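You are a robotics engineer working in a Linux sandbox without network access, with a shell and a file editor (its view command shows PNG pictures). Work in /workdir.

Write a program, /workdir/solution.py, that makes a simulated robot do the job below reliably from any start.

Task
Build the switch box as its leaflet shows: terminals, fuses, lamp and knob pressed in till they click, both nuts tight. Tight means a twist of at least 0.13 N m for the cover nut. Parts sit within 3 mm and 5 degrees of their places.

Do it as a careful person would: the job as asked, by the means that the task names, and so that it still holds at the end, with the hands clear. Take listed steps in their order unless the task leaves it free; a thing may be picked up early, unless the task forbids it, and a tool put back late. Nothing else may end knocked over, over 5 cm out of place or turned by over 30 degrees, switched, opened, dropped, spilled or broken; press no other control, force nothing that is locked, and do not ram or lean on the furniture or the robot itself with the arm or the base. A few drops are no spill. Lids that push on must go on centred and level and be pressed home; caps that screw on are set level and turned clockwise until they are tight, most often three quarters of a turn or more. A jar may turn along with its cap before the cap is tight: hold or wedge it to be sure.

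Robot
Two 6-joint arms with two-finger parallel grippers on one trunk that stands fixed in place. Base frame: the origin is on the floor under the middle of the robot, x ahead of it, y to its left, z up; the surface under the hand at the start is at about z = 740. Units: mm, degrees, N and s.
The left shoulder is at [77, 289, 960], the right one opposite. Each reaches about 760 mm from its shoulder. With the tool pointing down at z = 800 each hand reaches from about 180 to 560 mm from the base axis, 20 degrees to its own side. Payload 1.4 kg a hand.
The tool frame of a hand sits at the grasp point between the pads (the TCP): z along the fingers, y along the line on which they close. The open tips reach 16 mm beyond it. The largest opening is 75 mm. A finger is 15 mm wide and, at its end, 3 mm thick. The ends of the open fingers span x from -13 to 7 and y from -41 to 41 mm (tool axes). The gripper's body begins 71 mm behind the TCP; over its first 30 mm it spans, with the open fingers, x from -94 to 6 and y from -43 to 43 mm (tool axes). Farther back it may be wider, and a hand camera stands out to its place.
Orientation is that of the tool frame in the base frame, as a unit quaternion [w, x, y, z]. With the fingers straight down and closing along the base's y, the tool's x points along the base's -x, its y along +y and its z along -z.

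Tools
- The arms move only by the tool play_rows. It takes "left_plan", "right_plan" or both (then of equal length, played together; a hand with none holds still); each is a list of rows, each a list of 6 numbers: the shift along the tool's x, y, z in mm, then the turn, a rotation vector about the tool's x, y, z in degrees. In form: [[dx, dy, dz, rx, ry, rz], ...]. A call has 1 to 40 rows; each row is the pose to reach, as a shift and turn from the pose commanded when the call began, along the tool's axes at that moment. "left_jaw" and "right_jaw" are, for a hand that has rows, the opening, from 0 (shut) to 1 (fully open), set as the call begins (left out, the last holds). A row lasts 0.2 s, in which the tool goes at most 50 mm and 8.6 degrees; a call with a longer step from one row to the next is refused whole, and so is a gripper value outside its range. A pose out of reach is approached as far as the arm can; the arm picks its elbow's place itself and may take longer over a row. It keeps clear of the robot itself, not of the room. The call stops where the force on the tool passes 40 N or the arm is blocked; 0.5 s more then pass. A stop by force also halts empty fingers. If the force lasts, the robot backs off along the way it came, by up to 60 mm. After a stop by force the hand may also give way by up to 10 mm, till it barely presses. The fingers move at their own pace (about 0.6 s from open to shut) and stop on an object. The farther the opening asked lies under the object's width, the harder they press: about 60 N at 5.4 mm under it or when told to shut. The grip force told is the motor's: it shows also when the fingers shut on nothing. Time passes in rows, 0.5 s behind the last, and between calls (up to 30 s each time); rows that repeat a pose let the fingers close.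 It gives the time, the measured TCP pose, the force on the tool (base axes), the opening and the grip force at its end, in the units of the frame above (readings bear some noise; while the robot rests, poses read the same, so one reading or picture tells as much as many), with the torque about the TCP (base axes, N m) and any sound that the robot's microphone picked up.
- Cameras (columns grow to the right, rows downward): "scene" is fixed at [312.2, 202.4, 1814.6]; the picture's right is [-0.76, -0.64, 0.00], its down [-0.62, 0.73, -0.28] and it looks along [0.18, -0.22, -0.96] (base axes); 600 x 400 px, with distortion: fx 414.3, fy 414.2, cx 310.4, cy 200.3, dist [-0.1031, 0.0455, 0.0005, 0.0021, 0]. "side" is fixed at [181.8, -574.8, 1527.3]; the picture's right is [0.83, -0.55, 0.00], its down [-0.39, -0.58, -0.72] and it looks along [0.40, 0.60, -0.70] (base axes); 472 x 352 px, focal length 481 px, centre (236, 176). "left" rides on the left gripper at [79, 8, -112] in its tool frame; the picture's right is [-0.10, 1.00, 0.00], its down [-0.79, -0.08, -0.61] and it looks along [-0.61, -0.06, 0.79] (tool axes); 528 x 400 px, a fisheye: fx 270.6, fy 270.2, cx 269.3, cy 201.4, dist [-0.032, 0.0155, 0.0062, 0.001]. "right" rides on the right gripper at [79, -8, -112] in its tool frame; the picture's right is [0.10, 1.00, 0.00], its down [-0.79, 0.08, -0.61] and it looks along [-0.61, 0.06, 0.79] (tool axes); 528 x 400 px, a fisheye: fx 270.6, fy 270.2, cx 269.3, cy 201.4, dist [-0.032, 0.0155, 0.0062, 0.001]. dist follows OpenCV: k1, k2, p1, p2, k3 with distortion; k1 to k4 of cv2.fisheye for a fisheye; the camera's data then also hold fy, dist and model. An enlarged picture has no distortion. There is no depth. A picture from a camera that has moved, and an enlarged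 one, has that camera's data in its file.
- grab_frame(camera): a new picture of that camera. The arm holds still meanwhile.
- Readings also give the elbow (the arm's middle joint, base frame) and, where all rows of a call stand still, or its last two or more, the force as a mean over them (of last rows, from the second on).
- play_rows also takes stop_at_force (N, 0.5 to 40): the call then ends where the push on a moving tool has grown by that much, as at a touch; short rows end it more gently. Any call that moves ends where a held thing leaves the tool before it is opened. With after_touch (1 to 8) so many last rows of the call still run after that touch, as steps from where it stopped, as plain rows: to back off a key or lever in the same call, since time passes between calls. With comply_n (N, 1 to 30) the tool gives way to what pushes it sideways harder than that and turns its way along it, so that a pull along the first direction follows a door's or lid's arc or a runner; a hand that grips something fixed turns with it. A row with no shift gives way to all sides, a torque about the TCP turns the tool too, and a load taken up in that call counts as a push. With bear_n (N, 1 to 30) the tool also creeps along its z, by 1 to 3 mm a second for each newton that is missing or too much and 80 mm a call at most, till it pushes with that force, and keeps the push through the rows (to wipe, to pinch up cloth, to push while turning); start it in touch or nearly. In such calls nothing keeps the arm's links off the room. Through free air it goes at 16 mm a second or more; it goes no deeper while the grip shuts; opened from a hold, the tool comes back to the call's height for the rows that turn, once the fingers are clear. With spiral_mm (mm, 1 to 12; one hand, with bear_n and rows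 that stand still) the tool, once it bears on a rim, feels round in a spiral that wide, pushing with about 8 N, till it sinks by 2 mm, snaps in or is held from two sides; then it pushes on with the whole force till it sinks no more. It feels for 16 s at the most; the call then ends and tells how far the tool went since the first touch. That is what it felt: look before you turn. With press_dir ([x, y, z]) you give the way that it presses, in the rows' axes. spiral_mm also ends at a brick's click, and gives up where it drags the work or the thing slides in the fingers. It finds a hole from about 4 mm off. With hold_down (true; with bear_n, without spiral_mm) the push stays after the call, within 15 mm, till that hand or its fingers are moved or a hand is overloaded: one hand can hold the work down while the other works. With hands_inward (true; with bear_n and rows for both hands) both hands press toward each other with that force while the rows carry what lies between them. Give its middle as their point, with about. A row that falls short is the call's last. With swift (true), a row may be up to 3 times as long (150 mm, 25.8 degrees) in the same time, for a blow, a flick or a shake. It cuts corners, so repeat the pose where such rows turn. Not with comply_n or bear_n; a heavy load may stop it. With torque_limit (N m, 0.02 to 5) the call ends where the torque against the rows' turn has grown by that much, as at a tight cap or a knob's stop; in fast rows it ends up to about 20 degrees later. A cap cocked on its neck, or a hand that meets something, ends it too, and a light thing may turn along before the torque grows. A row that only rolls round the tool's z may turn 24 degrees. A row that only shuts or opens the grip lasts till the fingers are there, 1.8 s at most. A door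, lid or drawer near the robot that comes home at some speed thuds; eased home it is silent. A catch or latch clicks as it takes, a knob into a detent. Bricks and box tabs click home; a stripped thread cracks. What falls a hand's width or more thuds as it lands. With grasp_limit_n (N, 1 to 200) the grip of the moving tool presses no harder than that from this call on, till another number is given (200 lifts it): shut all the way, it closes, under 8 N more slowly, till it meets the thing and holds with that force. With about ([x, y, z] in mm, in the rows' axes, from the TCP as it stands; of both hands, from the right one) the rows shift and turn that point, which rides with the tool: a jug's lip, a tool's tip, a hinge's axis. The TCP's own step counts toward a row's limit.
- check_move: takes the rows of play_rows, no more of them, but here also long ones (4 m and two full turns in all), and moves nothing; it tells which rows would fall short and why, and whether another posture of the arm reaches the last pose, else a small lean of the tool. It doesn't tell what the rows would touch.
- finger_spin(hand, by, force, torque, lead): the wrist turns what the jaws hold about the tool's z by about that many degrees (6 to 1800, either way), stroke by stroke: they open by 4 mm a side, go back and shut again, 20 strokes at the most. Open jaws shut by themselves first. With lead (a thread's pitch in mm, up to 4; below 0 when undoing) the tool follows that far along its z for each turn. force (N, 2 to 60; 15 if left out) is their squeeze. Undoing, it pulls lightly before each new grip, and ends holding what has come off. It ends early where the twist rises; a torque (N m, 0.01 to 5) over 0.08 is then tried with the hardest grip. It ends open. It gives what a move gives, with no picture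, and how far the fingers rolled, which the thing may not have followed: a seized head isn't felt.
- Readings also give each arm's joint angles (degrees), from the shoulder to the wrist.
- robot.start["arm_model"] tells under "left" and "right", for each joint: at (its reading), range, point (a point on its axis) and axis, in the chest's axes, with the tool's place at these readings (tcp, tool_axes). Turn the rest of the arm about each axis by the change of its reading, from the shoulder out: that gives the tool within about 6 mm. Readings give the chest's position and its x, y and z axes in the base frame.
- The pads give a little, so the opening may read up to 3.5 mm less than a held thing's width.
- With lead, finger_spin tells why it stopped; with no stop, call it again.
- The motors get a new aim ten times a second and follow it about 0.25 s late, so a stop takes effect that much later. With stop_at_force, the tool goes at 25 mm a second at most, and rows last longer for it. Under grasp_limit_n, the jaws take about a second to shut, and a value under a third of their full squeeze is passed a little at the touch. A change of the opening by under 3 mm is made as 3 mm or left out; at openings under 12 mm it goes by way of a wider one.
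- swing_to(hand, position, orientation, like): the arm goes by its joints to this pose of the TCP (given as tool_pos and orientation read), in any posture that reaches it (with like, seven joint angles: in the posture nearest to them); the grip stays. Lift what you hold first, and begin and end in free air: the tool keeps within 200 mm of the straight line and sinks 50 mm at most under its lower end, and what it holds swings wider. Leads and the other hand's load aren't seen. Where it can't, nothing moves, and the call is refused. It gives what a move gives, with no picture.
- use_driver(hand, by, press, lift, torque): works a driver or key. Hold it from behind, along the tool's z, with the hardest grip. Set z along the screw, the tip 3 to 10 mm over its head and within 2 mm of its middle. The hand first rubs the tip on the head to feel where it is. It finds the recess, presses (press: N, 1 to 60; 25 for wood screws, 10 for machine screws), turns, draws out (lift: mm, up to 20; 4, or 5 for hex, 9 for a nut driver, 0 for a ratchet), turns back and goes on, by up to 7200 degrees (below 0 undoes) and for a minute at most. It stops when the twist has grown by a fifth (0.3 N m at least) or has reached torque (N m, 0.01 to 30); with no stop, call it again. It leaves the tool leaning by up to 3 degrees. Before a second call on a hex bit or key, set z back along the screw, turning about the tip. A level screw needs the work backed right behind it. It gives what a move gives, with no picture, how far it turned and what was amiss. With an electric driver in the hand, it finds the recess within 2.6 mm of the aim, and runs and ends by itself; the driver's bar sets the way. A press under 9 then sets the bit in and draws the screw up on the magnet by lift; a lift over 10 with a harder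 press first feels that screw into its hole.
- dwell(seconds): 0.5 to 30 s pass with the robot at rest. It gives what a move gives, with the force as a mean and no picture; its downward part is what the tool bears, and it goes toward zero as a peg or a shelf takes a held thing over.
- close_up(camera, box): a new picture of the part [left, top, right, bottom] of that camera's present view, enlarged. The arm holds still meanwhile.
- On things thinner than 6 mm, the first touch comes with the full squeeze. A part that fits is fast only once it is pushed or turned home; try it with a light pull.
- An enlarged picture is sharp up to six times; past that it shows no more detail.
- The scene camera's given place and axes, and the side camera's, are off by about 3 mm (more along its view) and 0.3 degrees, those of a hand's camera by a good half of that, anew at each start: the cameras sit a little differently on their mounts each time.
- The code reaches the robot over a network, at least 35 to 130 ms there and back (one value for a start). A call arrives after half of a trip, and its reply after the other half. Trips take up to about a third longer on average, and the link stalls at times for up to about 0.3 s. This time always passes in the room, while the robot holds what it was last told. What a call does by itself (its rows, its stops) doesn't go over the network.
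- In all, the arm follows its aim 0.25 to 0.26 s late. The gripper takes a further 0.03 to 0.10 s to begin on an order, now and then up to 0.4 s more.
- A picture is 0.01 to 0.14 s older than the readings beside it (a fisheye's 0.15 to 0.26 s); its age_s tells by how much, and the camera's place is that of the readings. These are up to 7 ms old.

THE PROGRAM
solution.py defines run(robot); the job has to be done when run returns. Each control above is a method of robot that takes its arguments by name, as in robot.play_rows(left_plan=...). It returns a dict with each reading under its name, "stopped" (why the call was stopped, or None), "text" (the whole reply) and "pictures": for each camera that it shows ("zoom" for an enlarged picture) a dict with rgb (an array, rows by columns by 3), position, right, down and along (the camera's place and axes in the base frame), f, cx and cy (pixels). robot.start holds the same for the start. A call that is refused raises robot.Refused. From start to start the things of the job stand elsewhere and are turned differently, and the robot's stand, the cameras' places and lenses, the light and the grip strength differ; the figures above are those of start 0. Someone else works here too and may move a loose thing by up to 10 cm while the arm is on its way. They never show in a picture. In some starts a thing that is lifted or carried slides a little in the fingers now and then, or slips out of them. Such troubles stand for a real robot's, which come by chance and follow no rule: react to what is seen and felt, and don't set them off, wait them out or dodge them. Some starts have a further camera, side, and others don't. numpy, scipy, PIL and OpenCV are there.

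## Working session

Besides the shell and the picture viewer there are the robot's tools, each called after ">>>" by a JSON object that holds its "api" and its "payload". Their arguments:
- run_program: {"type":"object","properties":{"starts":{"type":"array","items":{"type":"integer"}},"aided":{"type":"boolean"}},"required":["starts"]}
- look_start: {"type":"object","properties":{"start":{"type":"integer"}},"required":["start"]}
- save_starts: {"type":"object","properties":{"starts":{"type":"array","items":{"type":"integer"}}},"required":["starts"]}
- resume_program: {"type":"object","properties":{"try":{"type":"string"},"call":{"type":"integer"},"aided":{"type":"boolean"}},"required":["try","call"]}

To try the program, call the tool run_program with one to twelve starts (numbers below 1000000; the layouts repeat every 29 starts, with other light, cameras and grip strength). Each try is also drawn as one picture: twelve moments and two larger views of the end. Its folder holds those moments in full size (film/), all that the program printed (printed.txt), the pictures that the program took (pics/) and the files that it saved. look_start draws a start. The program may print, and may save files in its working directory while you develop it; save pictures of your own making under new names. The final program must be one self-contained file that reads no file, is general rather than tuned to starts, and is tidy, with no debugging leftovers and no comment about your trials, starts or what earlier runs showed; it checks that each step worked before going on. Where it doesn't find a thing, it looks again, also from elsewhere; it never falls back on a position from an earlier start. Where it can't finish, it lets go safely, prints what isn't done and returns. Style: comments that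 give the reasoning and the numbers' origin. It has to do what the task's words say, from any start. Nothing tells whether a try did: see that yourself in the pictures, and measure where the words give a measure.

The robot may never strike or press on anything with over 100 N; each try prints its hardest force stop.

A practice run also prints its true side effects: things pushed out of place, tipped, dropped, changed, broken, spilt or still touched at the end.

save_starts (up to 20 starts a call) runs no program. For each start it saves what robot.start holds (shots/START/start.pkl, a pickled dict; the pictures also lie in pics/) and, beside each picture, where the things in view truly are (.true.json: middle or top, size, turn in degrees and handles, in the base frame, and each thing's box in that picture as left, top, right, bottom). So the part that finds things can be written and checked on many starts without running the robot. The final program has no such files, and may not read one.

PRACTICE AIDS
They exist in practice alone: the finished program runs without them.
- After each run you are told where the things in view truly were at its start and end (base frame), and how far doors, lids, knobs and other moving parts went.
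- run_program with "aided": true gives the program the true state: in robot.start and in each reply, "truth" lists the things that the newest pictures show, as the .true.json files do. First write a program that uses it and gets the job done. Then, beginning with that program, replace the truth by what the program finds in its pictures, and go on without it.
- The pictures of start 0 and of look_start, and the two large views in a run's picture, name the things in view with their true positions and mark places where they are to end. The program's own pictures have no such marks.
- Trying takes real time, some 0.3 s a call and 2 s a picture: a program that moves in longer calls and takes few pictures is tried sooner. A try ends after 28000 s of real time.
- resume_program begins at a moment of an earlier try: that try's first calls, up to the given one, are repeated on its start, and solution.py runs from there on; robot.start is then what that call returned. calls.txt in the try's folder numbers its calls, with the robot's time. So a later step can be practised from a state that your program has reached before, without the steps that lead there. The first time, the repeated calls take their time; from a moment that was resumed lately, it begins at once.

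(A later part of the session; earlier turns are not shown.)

View /workdir/tmp/m.png

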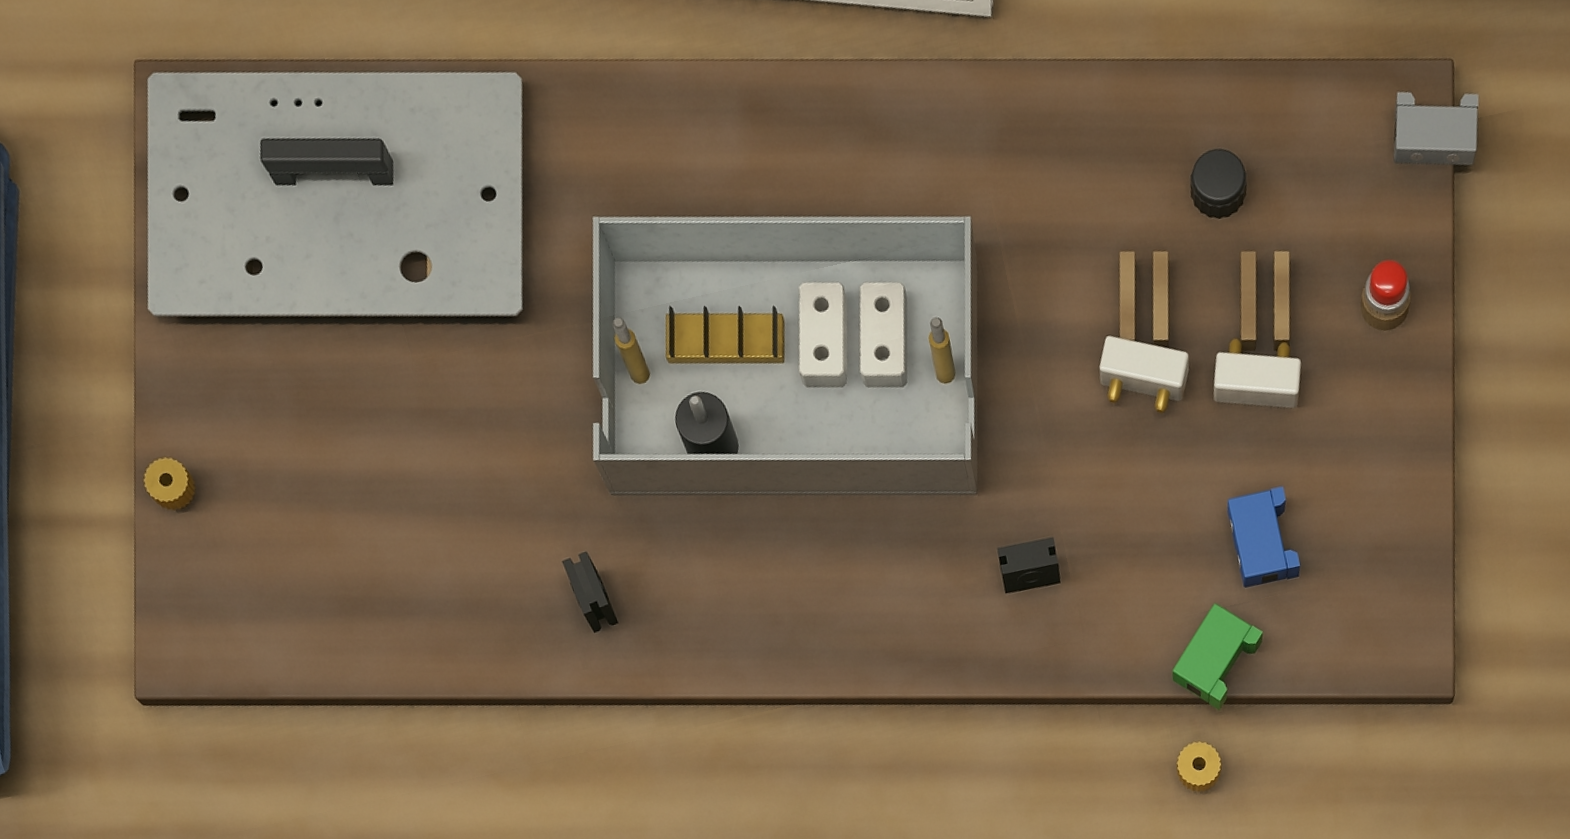

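>>> {"api": "run_program", "payload": {"starts": [1,2,3,4,34,35,7,8,9,10,11,12], "aided": true}}

```text
start 1: the program ran to its end; ended at 5 s after 21 calls; force stops 0; side effects: none; picture: runs/018_start1/film.png
truly, at the start (base frame, mm): cable grommet middle [494.0, 218.0, 765.0], turned -111.0 degrees; cable grommet middle [487.0, -108.0, 765.0], turned 166.0 degrees; cover panel middle [606.0, 245.0, 776.0], turned -90.0 degrees; grey terminal middle [640.0, -177.0, 759.0], turned 62.0 degrees; blue terminal middle [546.0, -185.0, 759.0], turned 94.0 degrees; green terminal middle [422.0, -142.0, 759.0], turned -159.0 degrees; fuse carrier middle [585.0, -126.0, 761.0], turned 180.0 degrees; cover nut middle [463.0, 361.0, 750.0], turned 178.0 degrees; fuse carrier middle [556.0, -215.0, 768.0], turned -90.0 degrees; cover nut middle [332.0, -143.0, 747.0], turned 8.0 degrees; pilot lamp middle [556.0, -275.0, 768.0], turned 90.0 degrees; fluted knob middle [434.0, -205.0, 760.0], turned -173.0 degrees; switch box middle [521.0, 20.0, 781.0], turned -90.0 degrees; assembly board middle [521.0, 20.0, 752.0], turned -90.0 degrees
truly, at the end (base frame, mm): cable grommet middle [494.0, 218.0, 765.0], turned -111.0 degrees; cable grommet middle [487.0, -108.0, 765.0], turned 166.0 degrees; cover panel middle [606.0, 245.0, 776.0], turned -90.0 degrees; grey terminal middle [640.0, -177.0, 759.0], turned 62.0 degrees; blue terminal middle [546.0, -185.0, 759.0], turned 94.0 degrees; green terminal middle [422.0, -142.0, 759.0], turned -159.0 degrees; fuse carrier middle [585.0, -126.0, 761.0], turned 180.0 degrees; cover nut middle [463.0, 361.0, 750.0], turned 178.0 degrees; fuse carrier middle [556.0, -215.0, 768.0], turned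 -90.0 degrees; cover nut middle [332.0, -143.0, 747.0], turned 8.0 degrees; pilot lamp middle [556.0, -275.0, 768.0], turned 90.0 degrees; fluted knob middle [434.0, -205.0, 760.0], turned -173.0 degrees; ear defenders middle [100.0, -850.0, 1001.0], turned 170.0 degrees; safety goggles middle [-100.0, -750.0, 997.0], turned -170.0 degrees; folded work shirt middle [490.0, 546.0, 769.0], turned -89.0 degrees; top tool cabinet drawer middle [-100.0, -717.0, 872.0], slid to 0.0 (shut 0.0, open 375.0)
truly, parts that move: top tool cabinet drawer slides from 0 (shut) to 375 (open) mm: 0 at the start, 0 to 0 on the way, 0 at the end
12.517392635345459

start 2: the program ran to its end; ended at 6 s after 27 calls; force stops 0; side effects: none; picture: runs/018_start2/film.png
truly, at the start (base frame, mm): cable grommet middle [394.0, -19.0, 765.0], turned 154.0 degrees; cable grommet middle [345.0, -109.0, 758.0], turned -95.0 degrees; cover panel middle [606.0, 145.0, 776.0], turned -90.0 degrees; grey terminal middle [421.0, -334.0, 759.0], turned 127.0 degrees; blue terminal middle [480.0, -244.0, 759.0], turned -5.0 degrees; green terminal middle [396.0, -263.0, 759.0], turned -87.0 degrees; fuse carrier middle [538.0, -283.0, 761.0], turned 79.0 degrees; cover nut middle [431.0, 230.0, 759.0], turned 105.0 degrees; fuse carrier middle [604.0, -318.0, 761.0], turned -141.0 degrees; cover nut middle [491.0, -315.0, 759.0], turned 90.0 degrees; pilot lamp middle [556.0, -375.0, 768.0], turned 90.0 degrees; fluted knob middle [362.0, -302.0, 760.0], turned 64.0 degrees; switch box middle [521.0, -80.0, 781.0], turned -90.0 degrees; assembly board middle [521.0, -80.0, 752.0], turned -90.0 degrees
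truly, at the end (base frame, mm): cable grommet middle [394.0, -19.0, 765.0], turned 154.0 degrees; cable grommet middle [345.0, -109.0, 758.0], turned -95.0 degrees; cover panel middle [606.0, 145.0, 776.0], turned -90.0 degrees; grey terminal middle [421.0, -334.0, 759.0], turned 127.0 degrees; blue terminal middle [480.0, -244.0, 759.0], turned -5.0 degrees; green terminal middle [396.0, -263.0, 759.0], turned -87.0 degrees; fuse carrier middle [538.0, -283.0, 761.0], turned 79.0 degrees; cover nut middle [431.0, 230.0, 759.0], turned 105.0 degrees; fuse carrier middle [604.0, -318.0, 761.0], turned -141.0 degrees; cover nut middle [491.0, -315.0, 759.0], turned 90.0 degrees; pilot lamp middle [556.0, -375.0, 768.0], turned 90.0 degrees; fluted knob middle [362.0, -302.0, 760.0], turned 64.0 degrees; folded work shirt middle [490.0, 446.0, 769.0], turned -89.0 degrees; folded work shirt middle [507.0, 451.0, 749.0], turned -91.0 degrees
16.646106004714966

start 3: the program ran to its end; ended at 5 s after 25 calls; force stops 0; side effects: none; picture: runs/018_start3/film.png
truly, at the start (base frame, mm): cable grommet middle [471.0, 172.0, 765.0], turned -2.0 degrees; cable grommet middle [565.0, -158.0, 765.0], turned -100.0 degrees; cover panel middle [606.0, 195.0, 776.0], turned -90.0 degrees; grey terminal middle [487.0, -350.0, 759.0], turned -125.0 degrees; blue terminal middle [354.0, -269.0, 756.0], turned -180.0 degrees; green terminal middle [366.0, -182.0, 759.0], turned 146.0 degrees; fuse carrier middle [610.0, -203.0, 761.0], turned 141.0 degrees; cover nut middle [432.0, 271.0, 759.0], turned 7.0 degrees; fuse carrier middle [556.0, -265.0, 768.0], turned -90.0 degrees; cover nut middle [468.0, -200.0, 759.0], turned 168.0 degrees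; pilot lamp middle [556.0, -325.0, 768.0], turned 90.0 degrees; fluted knob middle [437.0, -247.0, 760.0], turned 0.0 degrees; switch box middle [521.0, -30.0, 781.0], turned -90.0 degrees; assembly board middle [521.0, -30.0, 752.0], turned -90.0 degrees
truly, at the end (base frame, mm): cable grommet middle [471.0, 172.0, 765.0], turned -2.0 degrees; cable grommet middle [565.0, -158.0, 765.0], turned -100.0 degrees; cover panel middle [606.0, 195.0, 776.0], turned -90.0 degrees; grey terminal middle [487.0, -350.0, 759.0], turned -125.0 degrees; blue terminal middle [354.0, -269.0, 756.0], turned -180.0 degrees; green terminal middle [366.0, -182.0, 759.0], turned 146.0 degrees; fuse carrier middle [610.0, -203.0, 761.0], turned 141.0 degrees; cover nut middle [432.0, 271.0, 759.0], turned 7.0 degrees; fuse carrier middle [556.0, -265.0, 768.0], turned -90.0 degrees; cover nut middle [468.0, -200.0, 759.0], turned 168.0 degrees; pilot lamp middle [556.0, -325.0, 768.0], turned 90.0 degrees; fluted knob middle [437.0, -247.0, 760.0], turned 0.0 degrees; folded work shirt middle [490.0, 496.0, 769.0], turned -89.0 degrees; ear defenders middle [100.0, -900.0, 1001.0], turned 170.0 degrees; folded work shirt middle [507.0, 501.0, 749.0], turned -91.0 degrees; safety goggles middle [-100.0, -800.0, 997.0], turned -170.0 degrees
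17.014928579330444

start 4: the program ran to its end; ended at 4 s after 14 calls; force stops 0; side effects: none; picture: runs/018_start4/film.png
truly, at the start (base frame, mm): cable grommet middle [433.0, 115.0, 765.0], turned 141.0 degrees; cable grommet middle [484.0, 311.0, 765.0], turned -60.0 degrees; cover panel middle [606.0, 295.0, 776.0], turned -90.0 degrees; grey terminal middle [624.0, -101.0, 759.0], turned -156.0 degrees; blue terminal middle [332.0, -158.0, 747.0], turned 170.0 degrees; green terminal middle [433.0, -144.0, 759.0], turned 75.0 degrees; fuse carrier middle [556.0, -105.0, 768.0], turned -90.0 degrees; cover nut middle [389.0, 342.0, 759.0], turned -80.0 degrees; fuse carrier middle [491.0, -138.0, 761.0], turned 89.0 degrees; cover nut middle [345.0, -87.0, 751.0], turned 86.0 degrees; pilot lamp middle [556.0, -225.0, 768.0], turned 90.0 degrees; fluted knob middle [381.0, -160.0, 760.0], turned -9.0 degrees; switch box middle [521.0, 70.0, 781.0], turned -90.0 degrees; assembly board middle [521.0, 70.0, 752.0], turned -90.0 degrees
truly, at the end (base frame, mm): cable grommet middle [433.0, 115.0, 765.0], turned 141.0 degrees; cable grommet middle [484.0, 311.0, 765.0], turned -60.0 degrees; cover panel middle [606.0, 295.0, 776.0], turned -90.0 degrees; grey terminal middle [624.0, -101.0, 759.0], turned -156.0 degrees; blue terminal middle [332.0, -158.0, 747.0], turned 170.0 degrees; green terminal middle [433.0, -144.0, 759.0], turned 75.0 degrees; fuse carrier middle [556.0, -105.0, 768.0], turned -90.0 degrees; cover nut middle [389.0, 342.0, 759.0], turned -80.0 degrees; fuse carrier middle [491.0, -138.0, 761.0], turned 89.0 degrees; cover nut middle [345.0, -87.0, 751.0], turned 86.0 degrees; pilot lamp middle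 [556.0, -225.0, 768.0], turned 90.0 degrees; fluted knob middle [381.0, -160.0, 760.0], turned -9.0 degrees; ear defenders middle [100.0, -800.0, 1001.0], turned 170.0 degrees; safety goggles middle [-100.0, -700.0, 997.0], turned -170.0 degrees; top tool cabinet drawer middle [-100.0, -667.0, 872.0], slid to 0.0 (shut 0.0, open 375.0); folded work shirt middle [490.0, 596.0, 769.0], turned -89.0 degrees
truly, parts that move: top tool cabinet drawer slides from 0 (shut) to 375 (open) mm: 0 at the start, 0 to 0 on the way, 0 at the end
7.713731050491333

start 34: the program ran to its end; ended at 5 s after 21 calls; force stops 0; side effects: none; picture: runs/018_start34/film.png
truly, at the start (base frame, mm): cable grommet middle [409.0, -7.0, 765.0], turned -76.0 degrees; cable grommet middle [440.0, 126.0, 765.0], turned 72.0 degrees; cover panel middle [606.0, 195.0, 776.0], turned -90.0 degrees; grey terminal middle [647.0, -292.0, 759.0], turned 33.0 degrees; blue terminal middle [421.0, -270.0, 766.0], turned -90.0 degrees; green terminal middle [448.0, -197.0, 759.0], turned 89.0 degrees; fuse carrier middle [559.0, -173.0, 761.0], turned -89.0 degrees; cover nut middle [407.0, 285.0, 759.0], turned -71.0 degrees; fuse carrier middle [556.0, -265.0, 768.0], turned -90.0 degrees; cover nut middle [343.0, -273.0, 747.0], turned -23.0 degrees; pilot lamp middle [556.0, -325.0, 768.0], turned 90.0 degrees; fluted knob middle [479.0, -266.0, 760.0], turned 68.0 degrees; switch box middle [521.0, -30.0, 781.0], turned -90.0 degrees; assembly board middle [521.0, -30.0, 752.0], turned -90.0 degrees
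truly, at the end (base frame, mm): cable grommet middle [409.0, -7.0, 765.0], turned -76.0 degrees; cable grommet middle [440.0, 126.0, 765.0], turned 72.0 degrees; cover panel middle [606.0, 195.0, 776.0], turned -90.0 degrees; grey terminal middle [647.0, -292.0, 759.0], turned 33.0 degrees; blue terminal middle [421.0, -270.0, 766.0], turned -90.0 degrees; green terminal middle [448.0, -197.0, 759.0], turned 89.0 degrees; fuse carrier middle [559.0, -173.0, 761.0], turned -89.0 degrees; cover nut middle [407.0, 285.0, 759.0], turned -71.0 degrees; fuse carrier middle [556.0, -265.0, 768.0], turned -90.0 degrees; cover nut middle [343.0, -273.0, 747.0], turned -23.0 degrees; pilot lamp middle [556.0, -325.0, 768.0], turned 90.0 degrees; fluted knob middle [479.0, -266.0, 760.0], turned 68.0 degrees; folded work shirt middle [490.0, 496.0, 769.0], turned -89.0 degrees; ear defenders middle [100.0, -900.0, 1001.0], turned 170.0 degrees; folded work shirt middle [507.0, 501.0, 749.0], turned -91.0 degrees; safety goggles middle [-100.0, -800.0, 997.0], turned -170.0 degrees
10.474244117736816

start 35: the program ran to its end; ended at 5 s after 22 calls; force stops 0; side effects: none; picture: runs/018_start35/film.png
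truly, at the start (base frame, mm): cable grommet middle [346.0, 192.0, 758.0], turned 78.0 degrees; cable grommet middle [405.0, 42.0, 765.0], turned -13.0 degrees; cover panel middle [606.0, 345.0, 776.0], turned -90.0 degrees; grey terminal middle [652.0, -164.0, 759.0], turned 35.0 degrees; blue terminal middle [421.0, -120.0, 766.0], turned -90.0 degrees; green terminal middle [397.0, -58.0, 759.0], turned 12.0 degrees; fuse carrier middle [556.0, -55.0, 768.0], turned -90.0 degrees; cover nut middle [491.0, 405.0, 759.0], turned 90.0 degrees; fuse carrier middle [341.0, -119.0, 755.0], turned -168.0 degrees; cover nut middle [499.0, -122.0, 759.0], turned 52.0 degrees; pilot lamp middle [556.0, -175.0, 768.0], turned 90.0 degrees; fluted knob middle [618.0, -87.0, 760.0], turned 63.0 degrees; switch box middle [521.0, 120.0, 781.0], turned -90.0 degrees; assembly board middle [521.0, 120.0, 752.0], turned -90.0 degrees
truly, at the end (base frame, mm): cable grommet middle [346.0, 192.0, 758.0], turned 78.0 degrees; cable grommet middle [405.0, 42.0, 765.0], turned -13.0 degrees; cover panel middle [606.0, 345.0, 776.0], turned -90.0 degrees; grey terminal middle [652.0, -164.0, 759.0], turned 35.0 degrees; blue terminal middle [421.0, -120.0, 766.0], turned -90.0 degrees; green terminal middle [397.0, -58.0, 759.0], turned 12.0 degrees; fuse carrier middle [556.0, -55.0, 768.0], turned -90.0 degrees; cover nut middle [491.0, 405.0, 759.0], turned 90.0 degrees; fuse carrier middle [341.0, -119.0, 755.0], turned -168.0 degrees; cover nut middle [499.0, -122.0, 759.0], turned 52.0 degrees; pilot lamp middle [556.0, -175.0, 768.0], turned 90.0 degrees; fluted knob middle [618.0, -87.0, 760.0], turned 63.0 degrees; ear defenders middle [100.0, -750.0, 1001.0], turned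 170.0 degrees; safety goggles middle [-100.0, -650.0, 997.0], turned -170.0 degrees; top tool cabinet drawer middle [-100.0, -617.0, 872.0], slid to 0.0 (shut 0.0, open 375.0); second tool cabinet drawer middle [-100.0, -617.0, 779.0], slid to 0.0 (shut 0.0, open 375.0)
truly, parts that move: top tool cabinet drawer slides from 0 (shut) to 375 (open) mm: 0 at the start, 0 to 0 on the way, 0 at the end; second tool cabinet drawer slides from 0 (shut) to 375 (open) mm: 0 at the start, 0 to 0 on the way, 0 at the end
14.17601990699768

start 7: the program ran to its end; ended at 4 s after 19 calls; force stops 0; side effects: none; picture: runs/018_start7/film.png
truly, at the start (base frame, mm): cable grommet middle [420.0, -89.0, 765.0], turned 88.0 degrees; cable grommet middle [610.0, -25.0, 765.0], turned -106.0 degrees; cover panel middle [606.0, 195.0, 776.0], turned -90.0 degrees; grey terminal middle [632.0, -354.0, 759.0], turned 170.0 degrees; blue terminal middle [333.0, -273.0, 747.0], turned -78.0 degrees; green terminal middle [441.0, -193.0, 759.0], turned -173.0 degrees; fuse carrier middle [396.0, -194.0, 761.0], turned 39.0 degrees; cover nut middle [449.0, 274.0, 759.0], turned -145.0 degrees; fuse carrier middle [603.0, -259.0, 761.0], turned 111.0 degrees; cover nut middle [345.0, -189.0, 747.0], turned 87.0 degrees; pilot lamp middle [556.0, -325.0, 768.0], turned 90.0 degrees; fluted knob middle [488.0, -200.0, 760.0], turned 90.0 degrees; folded work shirt middle [490.0, 496.0, 769.0], turned -89.0 degrees; folded work shirt middle [507.0, 501.0, 749.0], turned -91.0 degrees; switch box middle [521.0, -30.0, 781.0], turned -90.0 degrees; assembly board middle [521.0, -30.0, 752.0], turned -90.0 degrees
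truly, at the end (base frame, mm): cable grommet middle [420.0, -89.0, 765.0], turned 88.0 degrees; cable grommet middle [610.0, -25.0, 765.0], turned -106.0 degrees; cover panel middle [606.0, 195.0, 776.0], turned -90.0 degrees; grey terminal middle [632.0, -354.0, 759.0], turned 170.0 degrees; blue terminal middle [333.0, -273.0, 747.0], turned -78.0 degrees; green terminal middle [441.0, -193.0, 759.0], turned -173.0 degrees; fuse carrier middle [396.0, -194.0, 761.0], turned 39.0 degrees; cover nut middle [449.0, 274.0, 759.0], turned -145.0 degrees; fuse carrier middle [603.0, -259.0, 761.0], turned 111.0 degrees; cover nut middle [345.0, -189.0, 747.0], turned 87.0 degrees; pilot lamp middle [556.0, -325.0, 768.0], turned 90.0 degrees; fluted knob middle [488.0, -200.0, 760.0], turned 90.0 degrees; folded work shirt middle [490.0, 496.0, 769.0], turned -89.0 degrees; ear defenders middle [100.0, -900.0, 1001.0], turned 170.0 degrees; folded work shirt middle [507.0, 501.0, 749.0], turned -91.0 degrees; safety goggles middle [-100.0, -800.0, 997.0], turned -170.0 degrees
9.877388000488281

start 8: the program ran to its end; ended at 5 s after 26 calls; force stops 0; side effects: none; picture: runs/018_start8/film.png
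truly, at the start (base frame, mm): cable grommet middle [383.0, 231.0, 765.0], turned 41.0 degrees; cable grommet middle [634.0, 95.0, 765.0], turned -50.0 degrees; cover panel middle [606.0, 245.0, 776.0], turned -90.0 degrees; grey terminal middle [626.0, -233.0, 759.0], turned -145.0 degrees; blue terminal middle [511.0, -126.0, 759.0], turned -61.0 degrees; green terminal middle [328.0, -192.0, 747.0], turned -4.0 degrees; fuse carrier middle [373.0, -182.0, 761.0], turned -177.0 degrees; cover nut middle [451.0, 281.0, 759.0], turned 18.0 degrees; fuse carrier middle [556.0, -215.0, 768.0], turned -90.0 degrees; cover nut middle [417.0, -132.0, 759.0], turned -164.0 degrees; pilot lamp middle [556.0, -275.0, 768.0], turned 90.0 degrees; fluted knob middle [329.0, -138.0, 748.0], turned -111.0 degrees; switch box middle [521.0, 20.0, 781.0], turned -90.0 degrees; assembly board middle [521.0, 20.0, 752.0], turned -90.0 degrees
truly, at the end (base frame, mm): cable grommet middle [383.0, 231.0, 765.0], turned 41.0 degrees; cable grommet middle [634.0, 95.0, 765.0], turned -50.0 degrees; cover panel middle [606.0, 245.0, 776.0], turned -90.0 degrees; grey terminal middle [626.0, -233.0, 759.0], turned -145.0 degrees; blue terminal middle [511.0, -126.0, 759.0], turned -61.0 degrees; green terminal middle [328.0, -192.0, 747.0], turned -4.0 degrees; fuse carrier middle [373.0, -182.0, 761.0], turned -177.0 degrees; cover nut middle [451.0, 281.0, 759.0], turned 18.0 degrees; fuse carrier middle [556.0, -215.0, 768.0], turned -90.0 degrees; cover nut middle [417.0, -132.0, 759.0], turned -164.0 degrees; pilot lamp middle [556.0, -275.0, 768.0], turned 90.0 degrees; fluted knob middle [329.0, -138.0, 748.0], turned -111.0 degrees; ear defenders middle [100.0, -850.0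, 1001.0], turned 170.0 degrees; safety goggles middle [-100.0, -750.0, 997.0], turned -170.0 degrees; folded work shirt middle [490.0, 546.0, 769.0], turned -89.0 degrees; folded work shirt middle [507.0, 551.0, 749.0], turned -91.0 degrees
truly, parts that move: top tool cabinet drawer slides from 0 (shut) to 375 (open) mm: 0 at the start, 0 to 0 on the way, 0 at the end
16.889825344085693

start 9: the program ran to its end; ended at 4 s after 18 calls; force stops 0; side effects: none; picture: runs/018_start9/film.png
truly, at the start (base frame, mm): cable grommet middle [415.0, 149.0, 765.0], turned -90.0 degrees; cable grommet middle [406.0, -5.0, 765.0], turned -62.0 degrees; cover panel middle [606.0, 195.0, 776.0], turned -90.0 degrees; grey terminal middle [615.0, -375.0, 747.0], turned 91.0 degrees; blue terminal middle [370.0, -255.0, 759.0], turned -180.0 degrees; green terminal middle [434.0, -237.0, 759.0], turned -60.0 degrees; fuse carrier middle [330.0, -172.0, 749.0], turned 23.0 degrees; cover nut middle [474.0, 294.0, 759.0], turned -53.0 degrees; fuse carrier middle [551.0, -233.0, 761.0], turned -80.0 degrees; cover nut middle [371.0, -180.0, 759.0], turned 99.0 degrees; pilot lamp middle [556.0, -325.0, 768.0], turned 90.0 degrees; fluted knob middle [617.0, -223.0, 760.0], turned 87.0 degrees; folded work shirt middle [490.0, 496.0, 769.0], turned -89.0 degrees; folded work shirt middle [507.0, 501.0, 749.0], turned -91.0 degrees; switch box middle [521.0, -30.0, 781.0], turned -90.0 degrees; assembly board middle [521.0, -30.0, 752.0], turned -90.0 degrees
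truly, at the end (base frame, mm): cable grommet middle [415.0, 149.0, 765.0], turned -90.0 degrees; cable grommet middle [406.0, -5.0, 765.0], turned -62.0 degrees; cover panel middle [606.0, 195.0, 776.0], turned -90.0 degrees; grey terminal middle [615.0, -375.0, 747.0], turned 91.0 degrees; blue terminal middle [370.0, -255.0, 759.0], turned -180.0 degrees; green terminal middle [434.0, -237.0, 759.0], turned -60.0 degrees; fuse carrier middle [330.0, -172.0, 749.0], turned 23.0 degrees; cover nut middle [474.0, 294.0, 759.0], turned -53.0 degrees; fuse carrier middle [551.0, -233.0, 761.0], turned -80.0 degrees; cover nut middle [371.0, -180.0, 759.0], turned 99.0 degrees; pilot lamp middle [556.0, -325.0, 768.0], turned 90.0 degrees; fluted knob middle [617.0, -223.0, 760.0], turned 87.0 degrees; folded work shirt middle [490.0, 496.0, 769.0], turned -89.0 degrees; folded work shirt middle [507.0, 501.0, 749.0], turned -91.0 degrees; ear defenders middle [100.0, -900.0, 1001.0], turned 170.0 degrees; safety goggles middle [-100.0, -800.0, 997.0], turned -170.0 degrees
10.824204444885254

start 10: the program ran to its end; ended at 6 s after 23 calls; force stops 0; side effects: none; picture: runs/018_start10/film.png
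truly, at the start (base frame, mm): cable grommet middle [422.0, 190.0, 765.0], turned -15.0 degrees; cable grommet middle [365.0, 220.0, 765.0], turned 14.0 degrees; cover panel middle [606.0, 345.0, 776.0], turned -90.0 degrees; grey terminal middle [654.0, -108.0, 759.0], turned 179.0 degrees; blue terminal middle [338.0, -103.0, 747.0], turned 40.0 degrees; green terminal middle [422.0, -113.0, 759.0], turned -105.0 degrees; fuse carrier middle [503.0, -104.0, 761.0], turned 155.0 degrees; cover nut middle [444.0, 465.0, 751.0], turned -1.0 degrees; fuse carrier middle [600.0, -89.0, 761.0], turned 91.0 degrees; cover nut middle [403.0, -21.0, 759.0], turned 104.0 degrees; pilot lamp middle [556.0, -175.0, 768.0], turned 90.0 degrees; fluted knob middle [459.0, -61.0, 760.0], turned 97.0 degrees; switch box middle [521.0, 120.0, 781.0], turned -90.0 degrees; assembly board middle [521.0, 120.0, 752.0], turned -90.0 degrees
truly, at the end (base frame, mm): cable grommet middle [422.0, 190.0, 765.0], turned -15.0 degrees; cable grommet middle [365.0, 220.0, 765.0], turned 14.0 degrees; cover panel middle [606.0, 345.0, 776.0], turned -90.0 degrees; grey terminal middle [654.0, -108.0, 759.0], turned 179.0 degrees; blue terminal middle [338.0, -103.0, 747.0], turned 40.0 degrees; green terminal middle [422.0, -113.0, 759.0], turned -105.0 degrees; fuse carrier middle [503.0, -104.0, 761.0], turned 155.0 degrees; cover nut middle [444.0, 465.0, 751.0], turned -1.0 degrees; fuse carrier middle [600.0, -89.0, 761.0], turned 91.0 degrees; cover nut middle [403.0, -21.0, 759.0], turned 104.0 degrees; pilot lamp middle [556.0, -175.0, 768.0], turned 90.0 degrees; fluted knob middle [459.0, -61.0, 760.0], turned 97.0 degrees; ear defenders middle [100.0, -750.0, 1001.0],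 turned 170.0 degrees; safety goggles middle [-100.0, -650.0, 997.0], turned -170.0 degrees; top tool cabinet drawer middle [-100.0, -617.0, 872.0], slid to 0.0 (shut 0.0, open 375.0); second tool cabinet drawer middle [-100.0, -617.0, 779.0], slid to 0.0 (shut 0.0, open 375.0)
truly, parts that move: top tool cabinet drawer slides from 0 (shut) to 375 (open) mm: 0 at the start, 0 to 0 on the way, 0 at the end; second tool cabinet drawer slides from 0 (shut) to 375 (open) mm: 0 at the start, 0 to 0 on the way, 0 at the end
16.995554447174072

start 11: the program ran to its end; ended at 5 s after 19 calls; force stops 0; side effects: none; picture: runs/018_start11/film.png
truly, at the start (base frame, mm): cable grommet middle [345.0, 150.0, 753.0], turned 118.0 degrees; cable grommet middle [661.0, -8.0, 765.0], turned -64.0 degrees; cover panel middle [606.0, 345.0, 776.0], turned -90.0 degrees; grey terminal middle [485.0, -151.0, 759.0], turned 29.0 degrees; blue terminal middle [421.0, -120.0, 766.0], turned -90.0 degrees; green terminal middle [507.0, -25.0, 759.0], turned -178.0 degrees; fuse carrier middle [567.0, -88.0, 761.0], turned -82.0 degrees; cover nut middle [447.0, 395.0, 759.0], turned -27.0 degrees; fuse carrier middle [327.0, -57.0, 749.0], turned -67.0 degrees; cover nut middle [429.0, -63.0, 759.0], turned -45.0 degrees; pilot lamp middle [556.0, -175.0, 768.0], turned 90.0 degrees; fluted knob middle [362.0, -111.0, 760.0], turned -46.0 degrees; switch box middle [521.0, 120.0, 781.0], turned -90.0 degrees; assembly board middle [521.0, 120.0, 752.0], turned -90.0 degrees
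truly, at the end (base frame, mm): cable grommet middle [345.0, 150.0, 753.0], turned 118.0 degrees; cable grommet middle [661.0, -8.0, 765.0], turned -64.0 degrees; cover panel middle [606.0, 345.0, 776.0], turned -90.0 degrees; grey terminal middle [485.0, -151.0, 759.0], turned 29.0 degrees; blue terminal middle [421.0, -120.0, 766.0], turned -90.0 degrees; green terminal middle [507.0, -25.0, 759.0], turned -178.0 degrees; fuse carrier middle [567.0, -88.0, 761.0], turned -82.0 degrees; cover nut middle [447.0, 395.0, 759.0], turned -27.0 degrees; fuse carrier middle [327.0, -57.0, 749.0], turned -67.0 degrees; cover nut middle [429.0, -63.0, 759.0], turned -45.0 degrees; pilot lamp middle [556.0, -175.0, 768.0], turned 90.0 degrees; fluted knob middle [362.0, -111.0, 760.0], turned -46.0 degrees; ear defenders middle [100.0, -750.0, 1001.0], turned 170.0 degrees; safety goggles middle [-100.0, -650.0, 997.0], turned -170.0 degrees; top tool cabinet drawer middle [-100.0, -617.0, 872.0], slid to 0.0 (shut 0.0, open 375.0); second tool cabinet drawer middle [-100.0, -617.0, 779.0], slid to 0.0 (shut 0.0, open 375.0)
truly, parts that move: top tool cabinet drawer slides from 0 (shut) to 375 (open) mm: 0 at the start, 0 to 0 on the way, 0 at the end; second tool cabinet drawer slides from 0 (shut) to 375 (open) mm: 0 at the start, 0 to 0 on the way, 0 at the end
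10.82743501663208

start 12: the program ran to its end; ended at 5 s after 18 calls; force stops 0; side effects: none; picture: runs/018_start12/film.png
truly, at the start (base frame, mm): cable grommet middle [634.0, -111.0, 765.0], turned 175.0 degrees; cable grommet middle [344.0, -28.0, 758.0], turned -91.0 degrees; cover panel middle [606.0, 145.0, 776.0], turned -90.0 degrees; grey terminal middle [611.0, -376.0, 759.0], turned 9.0 degrees; blue terminal middle [498.0, -232.0, 759.0], turned 37.0 degrees; green terminal middle [422.0, -228.0, 759.0], turned 179.0 degrees; fuse carrier middle [556.0, -255.0, 768.0], turned -90.0 degrees; cover nut middle [487.0, 184.0, 759.0], turned 156.0 degrees; fuse carrier middle [556.0, -315.0, 768.0], turned -90.0 degrees; cover nut middle [439.0, -281.0, 759.0], turned -163.0 degrees; pilot lamp middle [556.0, -375.0, 768.0], turned 90.0 degrees; fluted knob middle [351.0, -277.0, 754.0], turned -164.0 degrees; switch box middle [521.0, -80.0, 781.0], turned -90.0 degrees; assembly board middle [521.0, -80.0, 752.0], turned -90.0 degrees
truly, at the end (base frame, mm): cable grommet middle [634.0, -111.0, 765.0], turned 175.0 degrees; cable grommet middle [344.0, -28.0, 758.0], turned -91.0 degrees; cover panel middle [606.0, 145.0, 776.0], turned -90.0 degrees; grey terminal middle [611.0, -376.0, 759.0], turned 9.0 degrees; blue terminal middle [498.0, -232.0, 759.0], turned 37.0 degrees; green terminal middle [422.0, -228.0, 759.0], turned 179.0 degrees; fuse carrier middle [556.0, -255.0, 768.0], turned -90.0 degrees; cover nut middle [487.0, 184.0, 759.0], turned 156.0 degrees; fuse carrier middle [556.0, -315.0, 768.0], turned -90.0 degrees; cover nut middle [439.0, -281.0, 759.0], turned -163.0 degrees; pilot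 lamp middle [556.0, -375.0, 768.0], turned 90.0 degrees; fluted knob middle [351.0, -277.0, 754.0], turned -164.0 degrees; folded work shirt middle [490.0, 446.0, 769.0], turned -89.0 degrees; folded work shirt middle [507.0, 451.0, 749.0], turned -91.0 degrees
10.054773569107056
```

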